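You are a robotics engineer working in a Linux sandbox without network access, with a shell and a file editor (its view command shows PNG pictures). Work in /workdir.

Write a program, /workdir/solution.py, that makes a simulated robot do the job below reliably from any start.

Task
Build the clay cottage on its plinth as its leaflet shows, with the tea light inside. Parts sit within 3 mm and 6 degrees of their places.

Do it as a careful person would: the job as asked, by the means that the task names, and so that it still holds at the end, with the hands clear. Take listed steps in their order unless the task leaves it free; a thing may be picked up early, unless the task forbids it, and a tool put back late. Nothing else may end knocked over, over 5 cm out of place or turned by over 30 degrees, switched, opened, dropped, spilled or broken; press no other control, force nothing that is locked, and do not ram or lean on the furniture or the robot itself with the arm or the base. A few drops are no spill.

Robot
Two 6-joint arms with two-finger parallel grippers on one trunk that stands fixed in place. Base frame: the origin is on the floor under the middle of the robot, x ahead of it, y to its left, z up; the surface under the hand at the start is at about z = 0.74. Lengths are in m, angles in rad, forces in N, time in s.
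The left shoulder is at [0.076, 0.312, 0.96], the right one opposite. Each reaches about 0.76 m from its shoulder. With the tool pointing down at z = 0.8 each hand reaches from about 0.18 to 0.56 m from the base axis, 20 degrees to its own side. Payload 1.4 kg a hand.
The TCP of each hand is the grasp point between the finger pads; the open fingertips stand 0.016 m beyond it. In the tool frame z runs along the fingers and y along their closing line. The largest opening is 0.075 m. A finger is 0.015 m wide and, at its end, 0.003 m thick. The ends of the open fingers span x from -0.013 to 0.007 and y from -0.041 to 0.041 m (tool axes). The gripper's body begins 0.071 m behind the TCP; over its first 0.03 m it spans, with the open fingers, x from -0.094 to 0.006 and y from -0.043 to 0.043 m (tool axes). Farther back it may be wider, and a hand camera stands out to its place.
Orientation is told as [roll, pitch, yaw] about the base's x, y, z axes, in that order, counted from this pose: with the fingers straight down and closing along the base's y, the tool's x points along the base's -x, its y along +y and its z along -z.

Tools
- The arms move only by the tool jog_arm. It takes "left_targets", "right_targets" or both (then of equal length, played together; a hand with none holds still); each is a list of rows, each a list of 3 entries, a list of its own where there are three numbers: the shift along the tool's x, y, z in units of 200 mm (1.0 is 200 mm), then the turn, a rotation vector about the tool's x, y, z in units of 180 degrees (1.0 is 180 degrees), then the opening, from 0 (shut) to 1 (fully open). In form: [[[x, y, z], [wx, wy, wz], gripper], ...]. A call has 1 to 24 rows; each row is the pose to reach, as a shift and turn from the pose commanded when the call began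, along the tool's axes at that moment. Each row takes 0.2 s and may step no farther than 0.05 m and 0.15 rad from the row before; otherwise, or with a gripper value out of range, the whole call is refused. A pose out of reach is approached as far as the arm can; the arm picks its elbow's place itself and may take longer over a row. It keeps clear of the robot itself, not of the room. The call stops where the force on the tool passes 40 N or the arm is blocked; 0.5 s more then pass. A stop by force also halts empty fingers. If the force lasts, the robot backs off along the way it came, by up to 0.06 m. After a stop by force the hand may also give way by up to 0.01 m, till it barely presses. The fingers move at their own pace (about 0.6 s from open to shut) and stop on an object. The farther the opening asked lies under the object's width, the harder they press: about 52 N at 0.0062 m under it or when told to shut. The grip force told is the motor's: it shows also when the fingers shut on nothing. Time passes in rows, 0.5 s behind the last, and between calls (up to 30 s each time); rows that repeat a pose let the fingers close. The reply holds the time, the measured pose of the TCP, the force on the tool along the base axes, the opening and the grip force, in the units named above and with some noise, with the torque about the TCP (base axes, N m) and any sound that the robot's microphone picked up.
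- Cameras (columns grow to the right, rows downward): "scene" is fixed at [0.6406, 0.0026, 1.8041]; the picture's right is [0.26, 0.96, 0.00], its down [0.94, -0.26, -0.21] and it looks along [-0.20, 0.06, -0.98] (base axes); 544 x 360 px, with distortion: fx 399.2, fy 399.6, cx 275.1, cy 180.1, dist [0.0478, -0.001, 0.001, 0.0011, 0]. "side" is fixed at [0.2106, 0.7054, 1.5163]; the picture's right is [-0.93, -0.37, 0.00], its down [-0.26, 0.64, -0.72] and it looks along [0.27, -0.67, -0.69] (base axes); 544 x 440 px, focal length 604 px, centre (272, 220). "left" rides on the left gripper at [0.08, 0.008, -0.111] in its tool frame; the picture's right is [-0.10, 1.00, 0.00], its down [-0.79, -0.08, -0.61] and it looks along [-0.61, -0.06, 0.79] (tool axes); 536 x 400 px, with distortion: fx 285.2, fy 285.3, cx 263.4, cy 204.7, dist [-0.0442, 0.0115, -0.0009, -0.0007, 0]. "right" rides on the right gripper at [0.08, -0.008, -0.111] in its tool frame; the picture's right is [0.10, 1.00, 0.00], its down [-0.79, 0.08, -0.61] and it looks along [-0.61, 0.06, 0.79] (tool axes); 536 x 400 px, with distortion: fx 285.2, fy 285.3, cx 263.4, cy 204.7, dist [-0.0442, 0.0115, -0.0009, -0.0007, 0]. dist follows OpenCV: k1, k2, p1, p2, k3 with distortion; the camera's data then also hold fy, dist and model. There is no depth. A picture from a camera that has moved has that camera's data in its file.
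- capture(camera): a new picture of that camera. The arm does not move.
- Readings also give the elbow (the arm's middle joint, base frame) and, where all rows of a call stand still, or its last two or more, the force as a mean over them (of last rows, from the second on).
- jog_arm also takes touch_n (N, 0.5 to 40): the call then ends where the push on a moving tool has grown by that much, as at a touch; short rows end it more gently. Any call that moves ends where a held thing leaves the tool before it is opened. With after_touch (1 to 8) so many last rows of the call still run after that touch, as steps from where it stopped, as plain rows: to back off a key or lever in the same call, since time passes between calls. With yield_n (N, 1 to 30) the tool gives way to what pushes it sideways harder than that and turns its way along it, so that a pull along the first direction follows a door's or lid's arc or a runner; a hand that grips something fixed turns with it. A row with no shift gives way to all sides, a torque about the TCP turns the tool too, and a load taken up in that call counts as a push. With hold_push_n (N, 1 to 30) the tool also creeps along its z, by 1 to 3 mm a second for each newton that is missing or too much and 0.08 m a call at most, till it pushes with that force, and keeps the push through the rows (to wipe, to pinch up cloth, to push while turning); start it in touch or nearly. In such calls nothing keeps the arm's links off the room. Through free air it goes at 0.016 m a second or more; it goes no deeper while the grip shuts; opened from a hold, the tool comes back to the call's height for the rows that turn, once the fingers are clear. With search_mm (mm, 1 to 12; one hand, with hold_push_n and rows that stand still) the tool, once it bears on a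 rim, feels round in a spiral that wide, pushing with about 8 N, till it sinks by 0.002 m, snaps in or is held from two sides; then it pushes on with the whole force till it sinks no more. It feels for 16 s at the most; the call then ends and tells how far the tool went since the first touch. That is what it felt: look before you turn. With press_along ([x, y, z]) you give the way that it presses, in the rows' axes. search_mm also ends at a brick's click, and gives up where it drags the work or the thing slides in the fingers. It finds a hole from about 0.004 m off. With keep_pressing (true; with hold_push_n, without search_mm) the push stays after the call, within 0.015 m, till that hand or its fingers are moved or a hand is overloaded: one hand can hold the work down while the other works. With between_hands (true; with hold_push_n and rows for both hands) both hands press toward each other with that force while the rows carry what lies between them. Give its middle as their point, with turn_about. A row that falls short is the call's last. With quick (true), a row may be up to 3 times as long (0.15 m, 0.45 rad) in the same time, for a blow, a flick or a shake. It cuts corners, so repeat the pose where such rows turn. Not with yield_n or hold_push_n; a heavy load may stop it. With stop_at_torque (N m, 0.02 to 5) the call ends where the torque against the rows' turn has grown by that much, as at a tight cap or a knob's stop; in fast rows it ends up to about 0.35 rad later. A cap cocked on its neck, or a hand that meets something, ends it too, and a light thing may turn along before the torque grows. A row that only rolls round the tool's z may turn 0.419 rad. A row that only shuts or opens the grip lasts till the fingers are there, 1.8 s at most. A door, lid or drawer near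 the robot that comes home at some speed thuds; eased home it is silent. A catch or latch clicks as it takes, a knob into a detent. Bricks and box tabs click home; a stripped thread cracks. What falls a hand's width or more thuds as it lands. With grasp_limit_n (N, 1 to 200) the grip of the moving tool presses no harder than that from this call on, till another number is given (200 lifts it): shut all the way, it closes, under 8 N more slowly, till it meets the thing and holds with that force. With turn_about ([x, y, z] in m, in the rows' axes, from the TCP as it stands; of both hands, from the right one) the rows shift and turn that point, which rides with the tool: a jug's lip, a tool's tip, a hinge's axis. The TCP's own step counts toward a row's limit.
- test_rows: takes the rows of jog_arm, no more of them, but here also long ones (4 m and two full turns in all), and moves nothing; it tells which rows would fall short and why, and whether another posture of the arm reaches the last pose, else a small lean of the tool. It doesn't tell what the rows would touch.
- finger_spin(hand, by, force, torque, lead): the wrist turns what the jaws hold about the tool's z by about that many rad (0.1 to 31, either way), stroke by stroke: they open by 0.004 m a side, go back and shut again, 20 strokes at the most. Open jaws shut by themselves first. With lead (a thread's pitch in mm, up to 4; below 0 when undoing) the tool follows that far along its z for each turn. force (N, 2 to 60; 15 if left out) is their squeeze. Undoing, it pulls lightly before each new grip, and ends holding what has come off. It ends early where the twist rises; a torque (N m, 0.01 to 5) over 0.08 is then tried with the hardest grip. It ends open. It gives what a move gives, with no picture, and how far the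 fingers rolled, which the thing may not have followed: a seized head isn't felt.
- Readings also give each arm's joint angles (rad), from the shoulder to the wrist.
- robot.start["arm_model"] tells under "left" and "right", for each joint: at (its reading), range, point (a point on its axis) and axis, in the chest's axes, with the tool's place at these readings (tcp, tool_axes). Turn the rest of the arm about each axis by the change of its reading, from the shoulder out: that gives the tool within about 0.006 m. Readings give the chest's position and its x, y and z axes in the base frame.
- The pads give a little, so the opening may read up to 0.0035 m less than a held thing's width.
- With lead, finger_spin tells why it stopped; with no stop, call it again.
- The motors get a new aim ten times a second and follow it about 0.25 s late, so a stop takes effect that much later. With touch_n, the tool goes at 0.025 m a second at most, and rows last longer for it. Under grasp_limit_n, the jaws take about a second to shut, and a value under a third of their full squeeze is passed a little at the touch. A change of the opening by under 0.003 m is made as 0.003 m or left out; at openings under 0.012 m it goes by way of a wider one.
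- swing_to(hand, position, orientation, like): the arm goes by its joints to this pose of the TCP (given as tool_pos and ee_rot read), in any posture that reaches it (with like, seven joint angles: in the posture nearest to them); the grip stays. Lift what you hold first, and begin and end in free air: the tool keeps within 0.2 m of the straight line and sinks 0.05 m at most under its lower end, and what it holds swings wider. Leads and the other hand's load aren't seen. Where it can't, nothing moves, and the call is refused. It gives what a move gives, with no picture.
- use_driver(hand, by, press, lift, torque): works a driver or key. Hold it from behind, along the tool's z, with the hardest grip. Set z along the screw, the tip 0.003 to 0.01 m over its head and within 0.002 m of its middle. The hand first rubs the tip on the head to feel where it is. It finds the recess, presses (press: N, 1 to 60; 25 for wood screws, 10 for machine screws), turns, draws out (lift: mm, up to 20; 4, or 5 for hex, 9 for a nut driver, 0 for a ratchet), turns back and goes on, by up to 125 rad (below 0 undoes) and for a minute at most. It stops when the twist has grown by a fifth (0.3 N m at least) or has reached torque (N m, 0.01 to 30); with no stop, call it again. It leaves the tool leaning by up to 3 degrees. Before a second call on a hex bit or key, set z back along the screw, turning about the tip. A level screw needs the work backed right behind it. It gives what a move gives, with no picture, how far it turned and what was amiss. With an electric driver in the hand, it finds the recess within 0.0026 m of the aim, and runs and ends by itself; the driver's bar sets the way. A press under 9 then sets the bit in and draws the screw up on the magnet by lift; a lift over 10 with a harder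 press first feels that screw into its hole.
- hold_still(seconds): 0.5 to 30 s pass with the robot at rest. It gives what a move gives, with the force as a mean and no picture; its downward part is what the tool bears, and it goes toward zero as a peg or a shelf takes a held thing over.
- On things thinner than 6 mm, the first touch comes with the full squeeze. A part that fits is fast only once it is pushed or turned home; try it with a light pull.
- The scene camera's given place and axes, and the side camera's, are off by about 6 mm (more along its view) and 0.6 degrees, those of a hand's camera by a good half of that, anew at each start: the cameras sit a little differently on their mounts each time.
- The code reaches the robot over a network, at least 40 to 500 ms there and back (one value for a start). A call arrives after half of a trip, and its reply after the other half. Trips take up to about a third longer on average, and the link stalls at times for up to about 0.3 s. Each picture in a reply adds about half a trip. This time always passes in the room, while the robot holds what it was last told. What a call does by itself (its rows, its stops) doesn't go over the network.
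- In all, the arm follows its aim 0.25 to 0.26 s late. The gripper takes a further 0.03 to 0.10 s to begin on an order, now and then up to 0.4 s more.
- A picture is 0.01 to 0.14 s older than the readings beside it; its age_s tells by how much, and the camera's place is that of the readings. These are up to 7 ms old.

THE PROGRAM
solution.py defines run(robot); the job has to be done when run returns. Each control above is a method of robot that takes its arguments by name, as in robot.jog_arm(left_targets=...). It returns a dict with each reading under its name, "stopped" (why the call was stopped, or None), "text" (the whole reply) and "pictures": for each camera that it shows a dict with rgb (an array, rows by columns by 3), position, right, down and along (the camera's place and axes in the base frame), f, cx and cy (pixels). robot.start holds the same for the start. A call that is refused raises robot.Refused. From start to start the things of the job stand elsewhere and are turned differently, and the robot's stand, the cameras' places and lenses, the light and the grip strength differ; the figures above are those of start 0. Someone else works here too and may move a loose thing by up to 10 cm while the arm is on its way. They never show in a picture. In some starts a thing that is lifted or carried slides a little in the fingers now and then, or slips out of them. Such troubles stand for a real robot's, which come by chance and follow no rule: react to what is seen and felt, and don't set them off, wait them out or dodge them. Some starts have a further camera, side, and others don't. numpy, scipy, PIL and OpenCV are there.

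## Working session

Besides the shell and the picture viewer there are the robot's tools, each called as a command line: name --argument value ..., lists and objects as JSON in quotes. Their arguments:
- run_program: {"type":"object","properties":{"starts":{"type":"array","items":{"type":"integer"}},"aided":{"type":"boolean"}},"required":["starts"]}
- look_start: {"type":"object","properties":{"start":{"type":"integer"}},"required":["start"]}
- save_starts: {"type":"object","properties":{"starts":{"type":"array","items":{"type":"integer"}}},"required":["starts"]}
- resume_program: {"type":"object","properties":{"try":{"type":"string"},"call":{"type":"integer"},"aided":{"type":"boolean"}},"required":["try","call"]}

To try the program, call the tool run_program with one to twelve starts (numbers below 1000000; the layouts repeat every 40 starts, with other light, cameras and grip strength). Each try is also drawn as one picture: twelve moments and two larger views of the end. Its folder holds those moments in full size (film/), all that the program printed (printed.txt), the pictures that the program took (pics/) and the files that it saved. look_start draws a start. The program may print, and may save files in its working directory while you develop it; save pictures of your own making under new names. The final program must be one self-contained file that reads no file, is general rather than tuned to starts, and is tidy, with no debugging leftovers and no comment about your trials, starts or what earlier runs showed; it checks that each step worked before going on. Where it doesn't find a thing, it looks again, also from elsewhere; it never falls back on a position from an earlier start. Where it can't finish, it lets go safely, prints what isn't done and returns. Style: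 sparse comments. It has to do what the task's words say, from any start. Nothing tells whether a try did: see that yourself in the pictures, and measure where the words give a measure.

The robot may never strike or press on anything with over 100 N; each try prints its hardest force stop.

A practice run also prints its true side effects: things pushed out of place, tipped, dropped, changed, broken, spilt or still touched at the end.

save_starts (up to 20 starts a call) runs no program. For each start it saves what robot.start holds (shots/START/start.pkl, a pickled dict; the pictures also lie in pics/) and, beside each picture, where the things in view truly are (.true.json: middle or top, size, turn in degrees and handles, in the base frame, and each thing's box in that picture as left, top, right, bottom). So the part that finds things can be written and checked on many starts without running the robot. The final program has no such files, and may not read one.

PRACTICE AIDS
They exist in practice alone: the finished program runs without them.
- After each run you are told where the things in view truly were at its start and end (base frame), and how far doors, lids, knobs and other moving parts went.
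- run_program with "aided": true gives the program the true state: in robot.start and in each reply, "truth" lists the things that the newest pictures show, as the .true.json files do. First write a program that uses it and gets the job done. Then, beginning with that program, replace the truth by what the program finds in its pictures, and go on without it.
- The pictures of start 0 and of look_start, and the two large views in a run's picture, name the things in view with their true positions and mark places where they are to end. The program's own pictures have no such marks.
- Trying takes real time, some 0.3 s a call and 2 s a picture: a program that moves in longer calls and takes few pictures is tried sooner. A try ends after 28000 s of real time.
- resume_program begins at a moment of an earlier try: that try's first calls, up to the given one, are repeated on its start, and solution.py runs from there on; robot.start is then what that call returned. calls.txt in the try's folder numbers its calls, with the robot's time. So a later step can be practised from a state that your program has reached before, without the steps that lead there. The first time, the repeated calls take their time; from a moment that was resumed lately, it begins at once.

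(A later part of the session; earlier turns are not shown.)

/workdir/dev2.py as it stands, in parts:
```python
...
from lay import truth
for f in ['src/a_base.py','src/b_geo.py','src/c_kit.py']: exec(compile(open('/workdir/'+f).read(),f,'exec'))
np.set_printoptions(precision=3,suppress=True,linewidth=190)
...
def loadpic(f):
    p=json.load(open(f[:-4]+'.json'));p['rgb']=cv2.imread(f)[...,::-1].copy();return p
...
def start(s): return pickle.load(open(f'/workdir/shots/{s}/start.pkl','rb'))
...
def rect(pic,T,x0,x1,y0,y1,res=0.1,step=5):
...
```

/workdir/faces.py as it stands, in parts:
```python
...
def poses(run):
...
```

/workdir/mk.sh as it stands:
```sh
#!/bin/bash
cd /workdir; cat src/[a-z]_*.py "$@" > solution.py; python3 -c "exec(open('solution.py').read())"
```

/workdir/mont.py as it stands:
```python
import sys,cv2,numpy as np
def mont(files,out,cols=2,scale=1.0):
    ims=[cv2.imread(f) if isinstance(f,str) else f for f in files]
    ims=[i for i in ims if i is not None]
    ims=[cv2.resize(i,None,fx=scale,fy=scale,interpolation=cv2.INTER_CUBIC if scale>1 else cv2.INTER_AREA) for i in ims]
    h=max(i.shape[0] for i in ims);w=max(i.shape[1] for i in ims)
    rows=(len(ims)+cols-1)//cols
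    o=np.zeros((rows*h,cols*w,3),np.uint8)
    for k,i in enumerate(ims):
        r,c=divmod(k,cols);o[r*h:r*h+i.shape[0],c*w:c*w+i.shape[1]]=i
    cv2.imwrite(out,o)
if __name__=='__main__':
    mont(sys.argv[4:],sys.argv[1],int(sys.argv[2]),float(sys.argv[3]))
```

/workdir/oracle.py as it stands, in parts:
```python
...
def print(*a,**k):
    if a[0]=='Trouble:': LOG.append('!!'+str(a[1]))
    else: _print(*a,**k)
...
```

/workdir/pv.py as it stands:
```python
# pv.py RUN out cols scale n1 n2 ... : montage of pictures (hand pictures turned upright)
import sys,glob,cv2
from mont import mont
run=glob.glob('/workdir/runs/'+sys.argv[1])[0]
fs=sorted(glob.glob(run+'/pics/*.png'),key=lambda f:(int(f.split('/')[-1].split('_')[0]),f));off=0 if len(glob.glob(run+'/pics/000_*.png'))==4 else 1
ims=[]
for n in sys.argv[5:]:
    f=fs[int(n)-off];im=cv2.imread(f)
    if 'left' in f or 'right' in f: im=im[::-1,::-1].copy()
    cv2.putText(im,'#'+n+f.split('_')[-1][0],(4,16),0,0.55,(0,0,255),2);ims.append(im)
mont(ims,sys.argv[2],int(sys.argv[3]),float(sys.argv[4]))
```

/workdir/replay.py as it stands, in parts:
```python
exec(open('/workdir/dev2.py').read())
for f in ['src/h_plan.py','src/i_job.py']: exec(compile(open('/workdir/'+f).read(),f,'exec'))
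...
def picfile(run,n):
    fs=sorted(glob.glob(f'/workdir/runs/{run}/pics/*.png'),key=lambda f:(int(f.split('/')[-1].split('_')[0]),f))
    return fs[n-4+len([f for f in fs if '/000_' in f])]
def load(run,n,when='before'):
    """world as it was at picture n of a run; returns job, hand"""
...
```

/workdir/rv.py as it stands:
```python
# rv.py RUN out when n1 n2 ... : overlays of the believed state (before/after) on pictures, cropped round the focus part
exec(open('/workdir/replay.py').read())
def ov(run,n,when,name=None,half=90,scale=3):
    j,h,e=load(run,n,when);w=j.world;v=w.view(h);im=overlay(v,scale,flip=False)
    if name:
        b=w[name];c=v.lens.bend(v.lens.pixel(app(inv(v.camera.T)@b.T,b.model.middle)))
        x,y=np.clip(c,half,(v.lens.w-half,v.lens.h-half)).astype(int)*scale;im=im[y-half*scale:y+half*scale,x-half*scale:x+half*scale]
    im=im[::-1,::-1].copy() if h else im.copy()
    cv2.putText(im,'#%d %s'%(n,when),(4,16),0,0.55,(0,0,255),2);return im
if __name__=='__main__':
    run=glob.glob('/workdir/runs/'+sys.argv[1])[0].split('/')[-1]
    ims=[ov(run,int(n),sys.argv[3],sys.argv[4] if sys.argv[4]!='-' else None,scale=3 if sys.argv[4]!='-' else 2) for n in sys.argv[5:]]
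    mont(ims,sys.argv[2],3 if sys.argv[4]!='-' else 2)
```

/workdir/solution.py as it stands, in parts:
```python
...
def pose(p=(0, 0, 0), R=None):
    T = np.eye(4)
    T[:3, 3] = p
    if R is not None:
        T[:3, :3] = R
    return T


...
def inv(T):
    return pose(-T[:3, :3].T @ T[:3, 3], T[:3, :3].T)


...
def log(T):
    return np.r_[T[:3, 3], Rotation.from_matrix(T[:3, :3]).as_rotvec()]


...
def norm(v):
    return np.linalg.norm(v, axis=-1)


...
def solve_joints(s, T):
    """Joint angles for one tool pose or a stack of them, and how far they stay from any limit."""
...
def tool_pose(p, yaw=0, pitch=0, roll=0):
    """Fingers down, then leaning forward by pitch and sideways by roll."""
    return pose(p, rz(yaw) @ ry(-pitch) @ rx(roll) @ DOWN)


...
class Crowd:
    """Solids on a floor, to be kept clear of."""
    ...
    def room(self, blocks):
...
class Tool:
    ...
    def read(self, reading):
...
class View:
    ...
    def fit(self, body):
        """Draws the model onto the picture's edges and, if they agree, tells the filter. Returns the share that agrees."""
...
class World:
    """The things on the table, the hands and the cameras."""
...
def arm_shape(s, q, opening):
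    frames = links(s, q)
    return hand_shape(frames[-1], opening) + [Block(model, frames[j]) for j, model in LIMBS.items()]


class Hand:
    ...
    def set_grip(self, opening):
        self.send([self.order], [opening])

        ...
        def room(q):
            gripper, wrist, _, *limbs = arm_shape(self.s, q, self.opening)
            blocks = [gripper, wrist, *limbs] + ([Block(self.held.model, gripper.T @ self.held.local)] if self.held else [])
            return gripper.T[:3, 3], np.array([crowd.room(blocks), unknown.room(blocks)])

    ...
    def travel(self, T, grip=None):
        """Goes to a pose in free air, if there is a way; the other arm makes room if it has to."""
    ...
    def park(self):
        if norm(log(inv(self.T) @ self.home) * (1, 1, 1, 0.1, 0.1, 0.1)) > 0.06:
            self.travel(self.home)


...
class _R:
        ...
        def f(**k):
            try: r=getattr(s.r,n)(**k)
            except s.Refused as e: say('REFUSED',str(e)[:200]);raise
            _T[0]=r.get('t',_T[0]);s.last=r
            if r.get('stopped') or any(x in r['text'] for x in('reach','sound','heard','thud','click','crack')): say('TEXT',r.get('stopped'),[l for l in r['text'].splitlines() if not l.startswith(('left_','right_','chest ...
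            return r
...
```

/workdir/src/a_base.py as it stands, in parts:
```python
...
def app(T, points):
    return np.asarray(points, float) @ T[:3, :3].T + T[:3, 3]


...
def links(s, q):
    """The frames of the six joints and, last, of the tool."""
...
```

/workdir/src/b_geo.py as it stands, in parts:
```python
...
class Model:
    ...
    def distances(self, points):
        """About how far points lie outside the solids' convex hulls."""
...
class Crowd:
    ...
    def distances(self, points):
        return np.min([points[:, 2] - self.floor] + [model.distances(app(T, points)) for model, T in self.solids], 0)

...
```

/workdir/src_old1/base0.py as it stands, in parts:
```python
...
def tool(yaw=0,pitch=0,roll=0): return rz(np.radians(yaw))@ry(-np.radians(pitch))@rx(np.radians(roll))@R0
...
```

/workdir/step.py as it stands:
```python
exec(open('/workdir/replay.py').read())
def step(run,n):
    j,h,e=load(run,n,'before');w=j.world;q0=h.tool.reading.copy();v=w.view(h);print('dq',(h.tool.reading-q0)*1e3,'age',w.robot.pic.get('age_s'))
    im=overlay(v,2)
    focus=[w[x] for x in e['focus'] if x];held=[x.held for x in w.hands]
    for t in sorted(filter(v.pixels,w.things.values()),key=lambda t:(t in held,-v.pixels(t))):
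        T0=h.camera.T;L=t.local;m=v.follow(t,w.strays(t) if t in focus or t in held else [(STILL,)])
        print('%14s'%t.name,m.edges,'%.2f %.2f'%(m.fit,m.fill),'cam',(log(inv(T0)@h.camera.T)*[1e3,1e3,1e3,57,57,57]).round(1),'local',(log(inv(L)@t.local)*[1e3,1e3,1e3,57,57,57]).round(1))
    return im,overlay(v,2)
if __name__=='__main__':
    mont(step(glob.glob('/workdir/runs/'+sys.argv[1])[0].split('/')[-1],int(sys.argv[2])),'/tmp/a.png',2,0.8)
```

View /tmp/b.png

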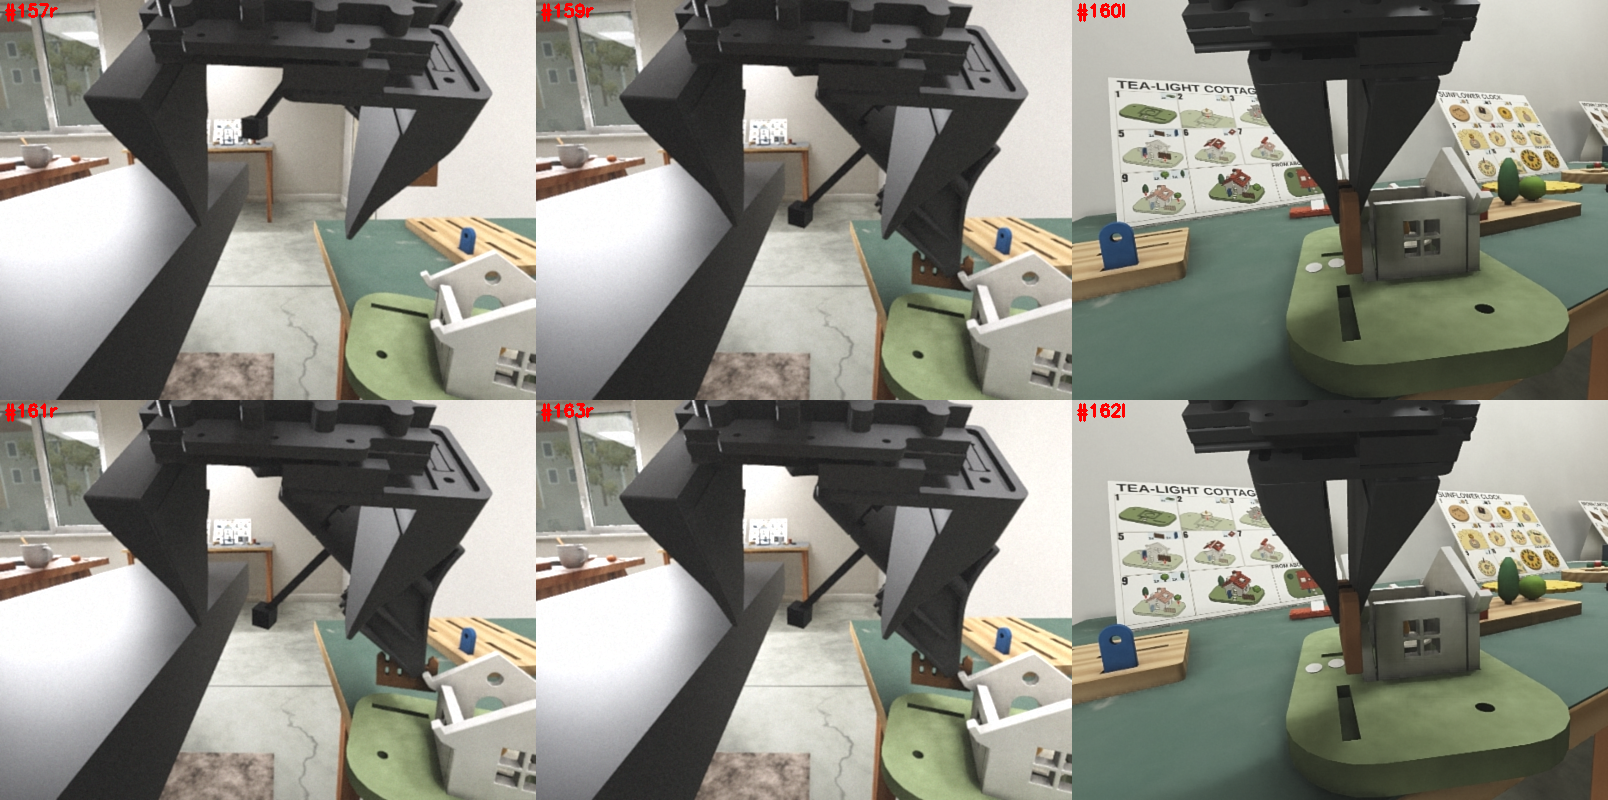

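```bash
cd /workdir && for s in 28 39 4; do echo == $s; grep -E "PLACE wall|DONE wall|release|  #.*(g[DW]:[0-9]+/0\.[0-5]|at\[)|GRASP|DONE" runs/013_start$s/log.txt | awk '/PLACE wall/{p=1;b=""} p{b=b"\n"$0} /DONE wall/{p=0; if (b ~ /g[DW]:[0-9]+\/0\.[0-3]/ && b ~ /True/ && !done) {print b; done=1}}' | sed 's/PL:[^ ]* //' | cut -c1-140 | head -30; done
```

```text
== 28

1095 PLACE wall 1 in hand [1.9 -0.0 1.5 -0.2 -1.0 -0.2] pitch 30
1104   #333 L at[1.7 1.2 82.5 -0.3 -0.7 -0.1]  w1:159/0.82/0.96
1104   #334 R at[1.5 1.1 82.1 -0.4 -0.7 0.3] lag[-1.1  1.2  1.3] fen:152/0.54/1.00 w1:94/0.79/0.97
1106   #335 L at[-1.1 1.9 68.3 -0.1 0.2 0.2]  w1:145/0.88/0.96
1106   #336 R at[0.1 1.2 68.9 -0.3 -0.9 0.4] lag[-1.7 -0.1  0.3] w1:92/0.79/0.96
1109   #337 L at[0.3 -0.2 54.3 -0.3 -0.5 0.2]  w1:136/0.87/0.99
1109   #338 R at[0.1 -0.8 54.0 0.3 -0.0 -0.2] lag[ 0.5 -0.2  1.4] w1:88/0.80/0.94
1111   #339 L at[-4.6 -0.3 8.6 0.3 6.4 -0.1]  w1:58/0.67/1.00 MOVED w1[-3.6 -0.1 -2.1 -0.0 6.0 0.1]
1111   #340 R at[-4.3 -0.5 8.5 1.4 5.6 -0.1] lag[ 0.1 -0.3 -0.2] w1:83/0.70/0.87
1115   #341 L at[-4.2 0.9 -3.2 0.3 1.2 -0.2]  w1:10/0.00/1.00
1115   #342 R at[-2.7 -0.3 -1.9 0.2 0.9 -0.2] lag[-1.7 -2.6  1.3] gD:303/0.52/1.00 w1:51/0.84/0.11
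1115   release
1120   #343 L at[-2.1 -0.6 -1.5 0.7 1.6 -0.0]  gD:250/0.35/0.97 w1:140/0.79/1.00
1120   #344 R at[-1.0 -0.2 -0.4 -0.0 1.2 -0.3] lag[-0.3 -1.  -5.2] gD:301/0.10/0.96 w1:100/0.95/1.00 fen:149/0.55/1.00 MOVED w1[1.1 0.4 1.1 
1120 DONE wall 1 [-1.0 -0.2 -0.4 -0.0 1.2 -0.3] True
== 39

 613 PLACE wall 2 in hand [-1.0 0.1 -2.6 0.3 1.8 0.1] pitch 30
 619   #137 R at[-1.8 0.5 84.0 0.8 0.1 -0.1]  w1:130/0.43/0.74 w2:141/0.81/0.97
 619   #138 L at[-0.9 0.3 82.8 0.5 -0.4 -0.1] lag[0.1 0.7 2.4] w2:79/0.83/0.98
 620   #139 R at[-0.8 0.7 69.0 0.3 0.1 -0.1]  w2:145/0.81/0.99
 620   #140 L at[-0.1 0.9 69.3 0.1 -0.2 -0.2] lag[ 0.9 -0.1  1.2] w2:66/0.83/0.98
 623   #141 R at[0.2 -0.1 54.1 0.3 -0.2 -0.0]  w2:153/0.77/1.00
 623   #142 L at[2.6 -0.3 53.2 -0.2 -0.3 -0.3] lag[ 0.1 -0.2  1.1] w2:57/0.86/0.98 MOVED w2[2.3 -0.3 -1.0 -0.4 -0.2 -0.1]
 626   #143 R at[-1.9 1.2 13.5 0.6 1.7 0.2]  w2:119/0.77/1.00 MOVED w2[-3.7 0.4 0.7 0.3 1.8 0.2]
 626   #144 L at[-2.3 1.1 13.1 0.7 1.8 0.1] lag[ 0.5 -1.5  1.4] gD:366/0.22/0.97 w2:13/0.93/0.91
 629   #145 R at[0.1 -0.7 -0.5 0.1 0.5 0.1]  w2:74/0.71/1.00
 629   #146 L at[-0.9 0.1 -0.6 0.1 0.4 0.2] lag[0.7 0.4 3. ] gD:332/0.30/0.99 w2:2/0.00/0.35
 629   release
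 634   #147 R at[-0.7 0.1 -0.8 -0.2 -0.0 0.6]  w2:178/0.89/1.00 gD:173/0.40/0.98
 634   #148 L at[-0.4 -0.4 -0.4 -0.3 -0.1 0.3] lag[-1.  -0.  -4.9] w2:89/0.98/1.00
 634 DONE wall 2 [-0.4 -0.4 -0.4 -0.3 -0.1 0.3] True
== 4

 269 PLACE wall 2 in hand [2.4 -0.3 0.2 -0.4 -1.2 0.1] pitch 30
 280   #73 R at[-0.6 0.7 80.5 0.4 0.7 0.1]  w2:225/0.64/0.99
 280   #74 L at[0.3 -0.5 81.1 0.3 -0.1 -0.1] lag[ 0.2 -0.8  1.2] w2:70/0.83/0.97
 282   #75 R at[-1.1 -0.2 68.8 0.3 0.4 -0.2]  w2:221/0.63/1.00
 282   #76 L at[-0.4 -1.4 68.9 0.1 -0.1 -0.4] lag[ 0.2 -0.6  0.7] w2:63/0.85/0.98
 285   #77 R at[-0.5 -1.3 53.6 -0.1 -0.2 -0.1]  gW:176/0.53/0.97 w2:216/0.55/0.98
 285   #78 L at[1.4 -1.4 55.8 -0.3 -3.3 0.1] lag[ 0.  -0.9  0.3] w2:47/0.91/0.97 MOVED w2[1.7 -0.1 2.4 -0.1 -3.3 0.2]
 288   #79 R at[-1.4 1.7 8.5 1.9 3.8 0.7]  gW:211/0.09/0.73 gD:103/0.54/0.97 w2:171/0.66/0.99 MOVED w2[-1.9 1.4 -2.8 1.7 4.3 0.4]
 288   #80 L at[-1.1 2.0 8.4 1.6 3.6 0.6] lag[1.1 0.4 0.7] gW:389/0.15/0.96 w2:13/0.87/0.87
 291   #81 R at[0.4 1.8 -0.7 -0.0 0.7 -0.1]  gW:273/0.19/0.79 w2:149/0.70/0.99
 291   #82 L at[0.6 1.1 -0.5 -0.0 0.4 -0.3] lag[0.  0.6 3.7] gW:358/0.29/0.97 w2:2/0.00/0.46
 291   release
 296   #83 R at[1.0 0.7 -0.9 0.1 0.1 -0.1]  w2:232/0.82/1.00 gW:300/0.03/0.74
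 296   #84 L at[0.8 0.5 -0.6 0.8 0.3 0.3] lag[-1.7  1.3 -7.4] gW:281/0.10/0.91 w2:83/0.87/1.00
 296 DONE wall 2 [0.8 0.5 -0.6 0.8 0.3 0.3] True
```

```bash
cd /workdir && python3 rv.py 013_start28 /tmp/a.png after "wall 1" 337 339 341 && python3 rv.py 013_start4 /tmp/b.png after "wall 2" 77 79 81 && python3 mont.py /tmp/a.png 1 1 /tmp/a.png /tmp/b.png && echo ok
```

```text
ok
```

View /tmp/a.png

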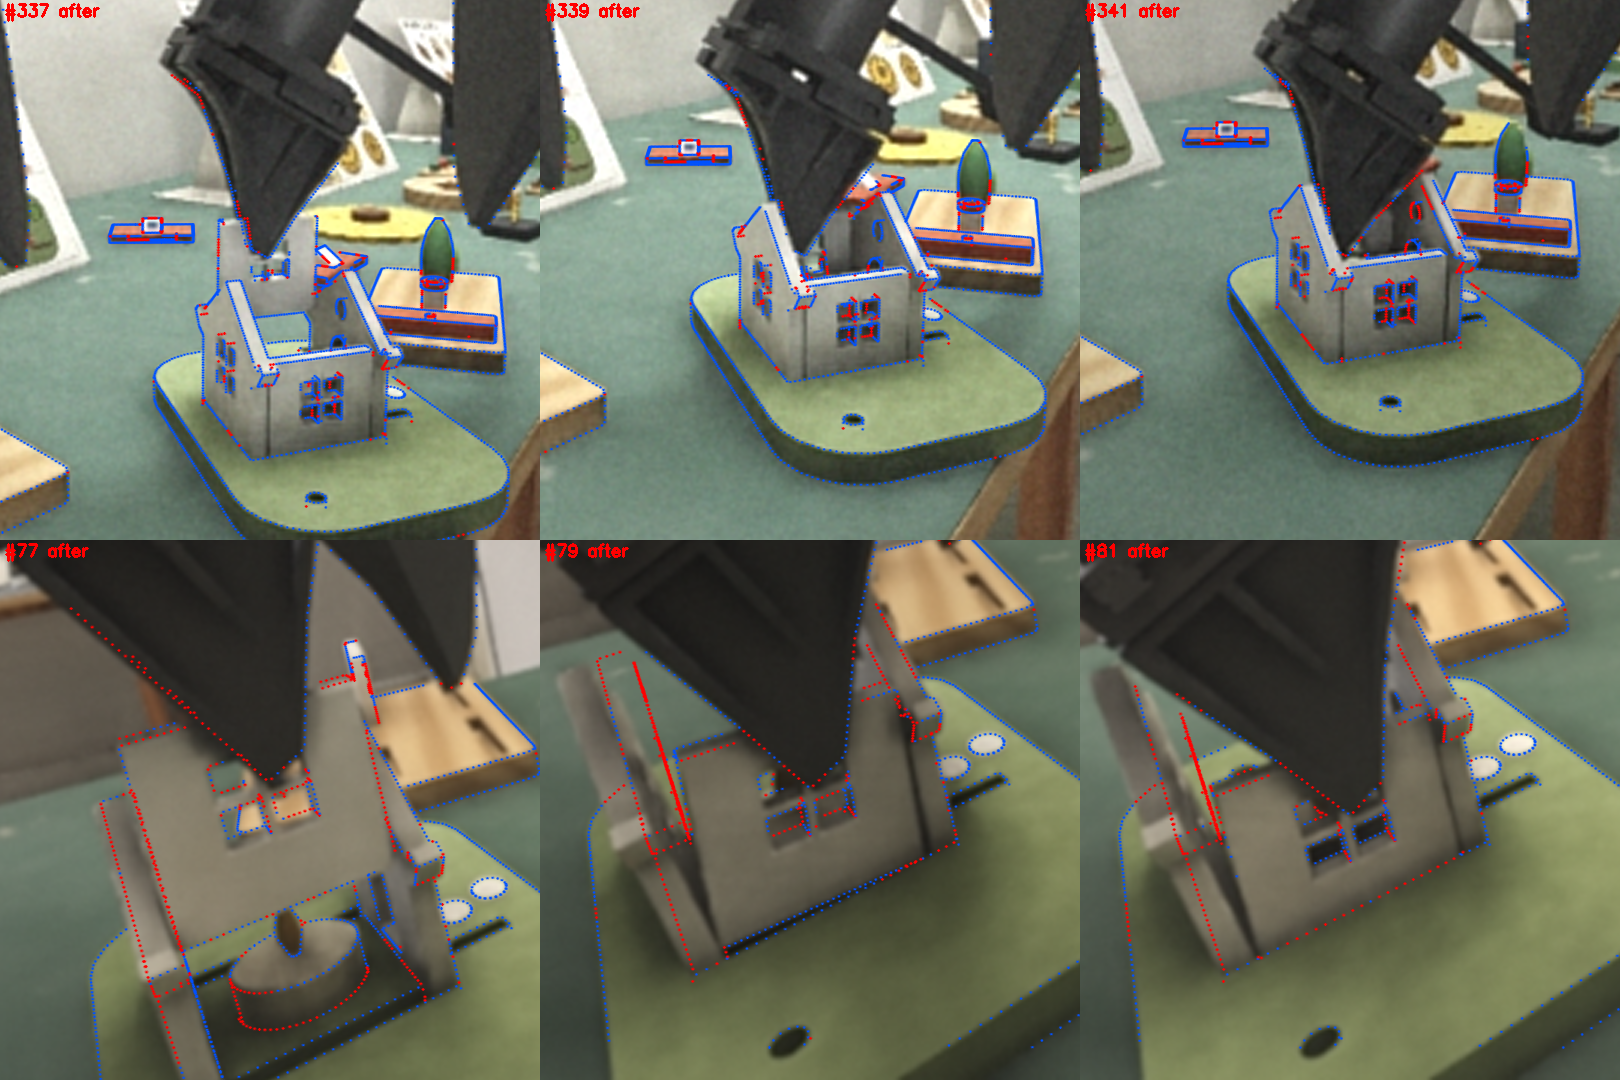

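```bash
cd /workdir && cp -r src src_old3
cat > exp_arms.py <<'EOF'

import pickle,re
FAR=0.12
def run(robot):
    w=World(robot);L,R=w.hands;rng=np.random.default_rng(int(abs(robot.start['left_tool_pos'][0])*1e5));out=[]
    for h in w.hands: h.park()
    for trial in range(5):
        A,B=(L,R) if trial%2 else (R,L)   # A stands, B is tested
        for h in w.hands: h.park()
        while 1:
            T=tool_pose((rng.uniform(0.33,0.48),rng.uniform(-0.08,0.08),0.93),rng.uniform(-3,3),rng.uniform(-0.2,0.7),rng.uniform(-0.3,0.3))
            if solve_joints(A.s,T)[1]>0.2: break
        op=rng.choice([0.012,0.075]);A.travel(T,op);A.set_grip(op)
        sa=arm_shape(A.s,A.tool.reading,A.opening);cr=Crowd(sa,0);n=0
        while n<45:
            p=T[:3,3]+(0,0,0.05);d=rng.normal(0,1,3)*(1,1,0.4);d/=norm(d)
            Rm=tool_pose((0,0,0),rng.uniform(-3,3),rng.uniform(-0.3,0.7),rng.uniform(-0.3,0.3))[:3,:3]
            c=p+rng.normal(0,0.03,3)-Rm@(-0.03,0,-0.07)
            Ts=[pose(c+d*r,Rm) for r in np.arange(0.36,0.02,-0.004)];q,room=solve_joints(B.s,np.array(Ts))
            lo,hi=0,len(Ts)-1;f=lambda k:cr.room(arm_shape(B.s,q[k],0.075))
            if f(lo)<0.04 or f(hi)>0.005: continue
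            while hi-lo>1:
                m=(lo+hi)//2
                if f(m)>0.005: lo=m
                else: hi=m
            if hi<24 or room[hi-23:hi+1].min()<0.1 or min(t[2,3] for t in Ts[hi-23:hi+1])<0.8: continue
            Ts=Ts[hi-23:hi+1];rows=[[(x[:3]/0.2).tolist(),(x[3:]/np.pi).tolist(),1.0] for x in [log(inv(B.order)@t) for t in Ts]]
            try: r=robot.test_rows(**{B.side+'_targets':rows})
            except robot.Refused as e: r={'text':'REFUSED '+str(e)}
            n+=1;out.append(dict(A=(A.s,A.tool.reading,A.opening),Aord=A.order,B=B.s,q=q[hi-23:hi+1],text=r['text']))
    pickle.dump(out,open('arms.pkl','wb'));print(out[0]['text'][:600])
EOF
./mk.sh exp_arms.py && python3 -c "import ast;ast.parse(open('solution.py').read())"
```

```text
(no output)
```

run_program --starts '[0,2,4]'

```text
start 0: the program ran to its end; ended at 147 s after 248 calls; force stops 0; side effects: none; picture: runs/014_start0/film.png
truly, at the start (base frame, m): cottage plinth middle [0.441, 0.046, 0.747], turned -8.0 degrees; doorway gable middle [0.599, 0.304, 0.789], turned -88.0 degrees; window gable middle [0.601, 0.199, 0.789], turned -88.0 degrees; side wall middle [0.544, 0.302, 0.773], turned -88.0 degrees; side wall middle [0.547, 0.198, 0.773], turned -88.0 degrees; clay door middle [0.492, 0.196, 0.768], turned -88.0 degrees; clay fence middle [0.489, 0.3, 0.763], turned -88.0 degrees; roof half middle [0.644, -0.097, 0.752], turned -143.0 degrees; roof half middle [0.652, -0.275, 0.752], turned -162.0 degrees; roof ridge middle [0.483, -0.181, 0.756], turned -94.0 degrees; chimney middle [0.479, -0.228, 0.763], turned -94.0 degrees; poplar tree middle [0.476, -0.273, 0.78], turned -94.0 degrees; round tree middle [0.472, -0.318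, 0.766], turned -94.0 degrees; battery tea light middle [0.671, 0.309, 0.758], turned -79.0 degrees; peg board middle [0.478, -0.248, 0.747], turned -94.0 degrees; slotted board middle [0.545, 0.25, 0.747], turned -88.0 degrees
truly, at the end (base frame, m): cottage plinth middle [0.441, 0.046, 0.747], turned -8.0 degrees; doorway gable middle [0.599, 0.304, 0.789], turned -88.0 degrees; window gable middle [0.601, 0.199, 0.789], turned -88.0 degrees; side wall middle [0.544, 0.302, 0.773], turned -88.0 degrees; side wall middle [0.547, 0.198, 0.773], turned -88.0 degrees; clay door middle [0.492, 0.196, 0.768], turned -88.0 degrees; clay fence middle [0.489, 0.3, 0.763], turned -88.0 degrees; roof half middle [0.644, -0.097, 0.752], turned -143.0 degrees; roof half middle [0.652, -0.275, 0.752], turned -162.0 degrees; roof ridge middle [0.483, -0.181, 0.756], turned -94.0 degrees; chimney middle [0.479, -0.228, 0.763], turned -94.0 degrees; poplar tree middle [0.476, -0.273, 0.78], turned -94.0 degrees; round tree middle [0.472, -0.318, 0.766], turned -94.0 degrees; battery tea light middle [0.671, 0.309, 0.758], turned -79.0 degrees; peg board middle [0.478, -0.248, 0.747], turned -94.0 degrees; slotted board middle [0.545, 0.25, 0.747], turned -88.0 degrees
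every row is in reach

start 2: the program ran to its end; ended at 101 s after 247 calls; force stops 0; side effects: none; picture: runs/014_start2/film.png
truly, at the start (base frame, m): cottage plinth middle [0.397, 0.015, 0.747], turned 174.0 degrees; doorway gable middle [0.564, 0.32, 0.789], turned -81.0 degrees; window gable middle [0.58, 0.217, 0.789], turned -81.0 degrees; side wall middle [0.51, 0.312, 0.773], turned -81.0 degrees; side wall middle [0.526, 0.209, 0.773], turned -81.0 degrees; clay door middle [0.471, 0.201, 0.768], turned -81.0 degrees; clay fence middle [0.456, 0.304, 0.763], turned -81.0 degrees; roof half middle [0.576, -0.009, 0.752], turned -49.0 degrees; roof half middle [0.567, -0.308, 0.752], turned -116.0 degrees; roof ridge middle [0.391, -0.168, 0.756], turned -68.0 degrees; chimney middle [0.408, -0.212, 0.763], turned -68.0 degrees; poplar tree middle [0.425, -0.254, 0.78], turned -68.0 degrees; round tree middle [0.442, -0.296, 0.766], turned -68.0 degrees; battery tea light middle [0.304, 0.195, 0.758], turned -98.0 degrees; peg board middle [0.416, -0.23, 0.747], turned -68.0 degrees; slotted board middle [0.518, 0.26, 0.747], turned -81.0 degrees
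truly, at the end (base frame, m): cottage plinth middle [0.397, 0.015, 0.747], turned 174.0 degrees; doorway gable middle [0.564, 0.32, 0.789], turned -81.0 degrees; window gable middle [0.58, 0.217, 0.789], turned -81.0 degrees; side wall middle [0.51, 0.312, 0.773], turned -81.0 degrees; side wall middle [0.526, 0.209, 0.773], turned -81.0 degrees; clay door middle [0.471, 0.201, 0.768], turned -81.0 degrees; clay fence middle [0.456, 0.304, 0.763], turned -81.0 degrees; roof half middle [0.576, -0.009, 0.752], turned -49.0 degrees; roof half middle [0.567, -0.308, 0.752], turned -116.0 degrees; roof ridge middle [0.391, -0.168, 0.756], turned -68.0 degrees; chimney middle [0.408, -0.212, 0.763], turned -68.0 degrees; poplar tree middle [0.425, -0.254, 0.78], turned -68.0 degrees; round tree middle [0.442, -0.296, 0.766], turned -68.0 degrees; battery tea light middle [0.304, 0.195, 0.758], turned -98.0 degrees; peg board middle [0.416, -0.23, 0.747], turned -68.0 degrees; slotted board middle [0.518, 0.26, 0.747], turned -81.0 degrees
every row is in reach

start 4: the program ran to its end; ended at 125 s after 249 calls; force stops 0; side effects: none; picture: runs/014_start4/film.png
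truly, at the start (base frame, m): cottage plinth middle [0.431, 0.072, 0.747], turned 100.0 degrees; doorway gable middle [0.532, 0.369, 0.789], turned -92.0 degrees; window gable middle [0.528, 0.265, 0.789], turned -92.0 degrees; side wall middle [0.477, 0.371, 0.773], turned -92.0 degrees; side wall middle [0.473, 0.267, 0.773], turned -92.0 degrees; clay door middle [0.418, 0.269, 0.768], turned -92.0 degrees; clay fence middle [0.423, 0.373, 0.763], turned -92.0 degrees; roof half middle [0.299, 0.012, 0.752], turned -178.0 degrees; roof half middle [0.593, -0.165, 0.752], turned -17.0 degrees; roof ridge middle [0.408, -0.125, 0.756], turned -113.0 degrees; chimney middle [0.39, -0.169, 0.763], turned -113.0 degrees; poplar tree middle [0.373, -0.21, 0.78], turned -113.0 degrees; round tree middle [0.355, -0.252, 0.766], turned -113.0 degrees; battery tea light middle [0.313, 0.243, 0.758], turned -27.0 degrees; peg board middle [0.382, -0.187, 0.747], turned -113.0 degrees; slotted board middle [0.475, 0.319, 0.747], turned -92.0 degrees
truly, at the end (base frame, m): cottage plinth middle [0.431, 0.072, 0.747], turned 100.0 degrees; doorway gable middle [0.532, 0.369, 0.789], turned -92.0 degrees; window gable middle [0.528, 0.265, 0.789], turned -92.0 degrees; side wall middle [0.477, 0.371, 0.773], turned -92.0 degrees; side wall middle [0.473, 0.267, 0.773], turned -92.0 degrees; clay door middle [0.418, 0.269, 0.768], turned -92.0 degrees; clay fence middle [0.423, 0.373, 0.763], turned -92.0 degrees; roof half middle [0.299, 0.012, 0.752], turned -178.0 degrees; roof half middle [0.593, -0.165, 0.752], turned -17.0 degrees; roof ridge middle [0.408, -0.125, 0.756], turned -113.0 degrees; chimney middle [0.39, -0.169, 0.763], turned -113.0 degrees; poplar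 tree middle [0.373, -0.21, 0.78], turned -113.0 degrees; round tree middle [0.355, -0.252, 0.766], turned -113.0 degrees; battery tea light middle [0.313, 0.243, 0.758], turned -27.0 degrees; peg board middle [0.382, -0.187, 0.747], turned -113.0 degrees; slotted board middle [0.475, 0.319, 0.747], turned -92.0 degrees
every row is in reach
```

```bash
cd /workdir && cat > /tmp/d.py <<'EOF'
exec(open('/workdir/dev2.py').read().replace("for f in ['src/a_base.py','src/b_geo.py','src/c_kit.py']: exec(compile(open('/workdir/'+f).read(),f,'exec'))","for f in ['src/a_base.py','src/b_geo.py','src/c_kit.py']: exec(compile(open('/workdir/'+f).read().replace('FAR = 0.04','FAR = 0.12'),f,'exec'))"))
import re,collections
D=[x for f in glob.glob('runs/014*/arms.pkl') for x in pickle.load(open(f,'rb'))]
print(collections.Counter(re.sub(r'[\d.]+','N',x['text'])[:130] for x in D).most_common(4));print([x['text'] for x in D if 'other' in x['text']][0][:500])
res=collections.defaultdict(list);S=[]
for x in D:
    ks=[int(k) for k in re.findall(r'row (\d+): the arm would meet the other arm',x['text'])]
    if not ks and 'every row' not in x['text']: continue
    k=min(ks)-1 if ks else 23
    A=arm_shape(*x['A']);B=arm_shape(x['B'],x['q'][k],0.075)
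    R=np.array([[Crowd([a],0).room([b]) for b in B] for a in A])*1e3;i=np.unravel_index(R.argmin(),R.shape)
    S.append((x,k,bool(ks)))
    if k>0: res[tuple(sorted(['grip','wrist','upper','fore','j4'][j] for j in i)),bool(ks)].append(R.min())
for k,v in sorted(res.items()): print(k,len(v),np.percentile(v,[0,10,50,90,97,100]).round())
pickle.dump(S,open('/tmp/S.pkl','wb'))
EOF
python3 /tmp/d.py
```

```text
[('every row is in reach', 452), ('left hand would fall short: row N, N, N, N, N, N, N, N, N, N, N, N, N, N, N, N, N, N, N, N, N, N, N, N (row N: the arm would meet ', 42), ('left hand would fall short: row N, N, N, N, N, N, N, N, N, N, N, N, N, N, N, N, N, N, N, N, N, N, N, N (row N: joint N at its end ', 31), ('right hand would fall short: row N, N, N, N, N, N, N, N, N, N, N, N, N, N, N, N, N, N, N, N, N, N, N, N (row N: joint N at its end', 25)]
left hand would fall short: row 20, 21, 22, 23, 24 (row 20: the arm would meet the other arm; short by 0.004 m and 0.0 rad; no clear posture reaches the last pose from here; it does with the tool turned by [0.035, -0.262, 0.0] rad about the base axes)
(('fore', 'grip'), False) 3 [4. 4. 4. 5. 5. 5.]
(('fore', 'grip'), True) 1 [6. 6. 6. 6. 6. 6.]
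(('fore', 'j4'), False) 1 [3. 3. 3. 3. 3. 3.]
(('fore', 'wrist'), False) 21 [1. 3. 4. 5. 5. 5.]
(('fore', 'wrist'), True) 5 [ 2.  2.  7. 26. 34. 37.]
(('grip', 'grip'), False) 99 [1. 2. 3. 5. 5. 5.]
(('grip', 'grip'), True) 4 [ 5.  6. 10. 36. 43. 46.]
(('grip', 'j4'), False) 10 [2. 3. 4. 4. 4. 4.]
(('grip', 'j4'), True) 3 [15. 16. 19. 36. 38. 40.]
(('grip', 'wrist'), False) 187 [1. 2. 4. 5. 5. 5.]
(('grip', 'wrist'), True) 23 [ 3.  4. 14. 22. 37. 48.]
(('j4', 'j4'), False) 2 [3. 3. 4. 5. 5. 5.]
(('j4', 'j4'), True) 1 [15. 15. 15. 15. 15. 15.]
(('j4', 'wrist'), False) 17 [2. 2. 4. 5. 5. 5.]
(('j4', 'wrist'), True) 12 [ 3.  4. 13. 27. 37. 42.]
(('wrist', 'wrist'), False) 112 [1. 2. 3. 5. 5. 5.]
(('wrist', 'wrist'), True) 20 [ 3.  4.  9. 16. 22. 30.]
```

```bash
cd /workdir && cat > /tmp/d.py <<'EOF'
exec(open('/workdir/dev2.py').read().replace("exec(compile(open('/workdir/'+f).read(),f,'exec'))","exec(compile(open('/workdir/'+f).read().replace('FAR = 0.04','FAR = 0.12'),f,'exec'))"))
S=pickle.load(open('/tmp/S.pkl','rb'))
# candidate extra spheres on frames 2..6 ; score: explains blocked cases w/o contradicting free ones
def world_pts(sh): return np.concatenate([app(b.T,b.model.skin) for b in sh])
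cases=[]
for x,k,bl in S:
    if k==0: continue
    arms=[(x['A'][0],x['A'][1],x['A'][2]),(x['B'],x['q'][k],0.075)]
    sh=[arm_shape(*a) for a in arms];cr=[Crowd(s,0) for s in sh]
    cases.append((bl,cr[0].room(sh[1]),[(a[0],links(a[0],a[1]),cr[1-i]) for i,a in enumerate(arms)]))
print(len(cases),sum(c[0] and c[1]>0.012 for c in cases))
for fr in (6,4,3,2):
    g=np.stack(np.meshgrid(*[np.arange(-0.16,0.161,0.01)]*2,np.arange(-0.26,0.06,0.01) if fr==6 else np.arange(-0.1,0.3 if fr==2 else 0.16,0.01)),-1).reshape(-1,3)
    free=np.full(len(g),1.0);hits=np.zeros(len(g));Ds=[]
    for bl,room,arms in cases:
        if bl and room<0.012: continue
        d=np.min([c.distances(app(F[fr],g*(1,s,1))) for s,F,c in arms],0)
        if bl: Ds.append(d)
        else: free=np.minimum(free,d)
    Ds=np.array(Ds);hit=Ds<free+0.002
    for rep in range(3):
        i=np.argmax(hit.sum(0)-free*10);print('frame',fr,'at',g[i],'free radius %.3f'%free[i],'explains',hit[:,i].sum(),'of',len(Ds));hit=hit&~hit[:,i:i+1]
EOF
time python3 /tmp/d.py
```

```text
521 33
frame 6 at [-0.07 -0.14  0.04] free radius -0.016 explains 6 of 33
frame 6 at [-0.05 -0.14 -0.05] free radius -0.020 explains 4 of 33
frame 6 at [ 0.01 -0.14 -0.02] free radius -0.017 explains 4 of 33
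frame 4 at [0.15 0.11 0.14] free radius 0.118 explains 33 of 33
frame 4 at [-0.12 -0.08  0.08] free radius -0.040 explains 0 of 33
frame 4 at [-0.12 -0.08  0.08] free radius -0.040 explains 0 of 33
frame 3 at [ 0.12  0.14 -0.07] free radius 0.118 explains 33 of 33
frame 3 at [-0.12 -0.02 -0.07] free radius -0.040 explains 0 of 33
frame 3 at [-0.12 -0.02 -0.07] free radius -0.040 explains 0 of 33
frame 2 at [-0.11 -0.09 -0.09] free radius 0.118 explains 33 of 33
frame 2 at [ 0.11 -0.09  0.17] free radius -0.040 explains 0 of 33
frame 2 at [ 0.11 -0.09  0.17] free radius -0.040 explains 0 of 33
real	0m43.060s
user	1m2.606s
sys	0m1.197s
```

```bash
cd /workdir && cat > /tmp/d.py <<'EOF'
exec(open('/workdir/faces.py').read().split("if __name__")[0])
ims=[]
for name,ext,runs in [('slotted board',(-105,105,-80,80),[('013_start38',200),('013_start12',150),('013_start4',100)]),('peg board',(-105,105,-60,60),[('013_start38',430),('013_start12',660),('013_start4',330)])]:
    c=[]
    for run,n0 in runs:
        for n,side,T in poses(run):
            if n<n0: continue
            X=inv(T(side))@T(name);m=X[:3,3]
            if m[2]<0.05 or abs(m[0]/m[2])>0.6 or not -0.55<m[1]/m[2]<0.1: continue
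            c.append((abs(X[:3,2]@m)/norm(m)/m[2],run,n,X))
    c.sort(key=lambda x:-x[0]);got=[]
    for sc,run,n,X in c:
        if any(r==run and abs(n-g)<15 for r,g in got): continue
        got.append((run,n));ims.append(rect(loadpic(picfile(run,n)),X,*ext,0.26,10))
        if len(got)==2: break
mont(ims,'/tmp/a.png',2)
EOF
python3 /tmp/d.py && echo ok
```

```text
ok
```

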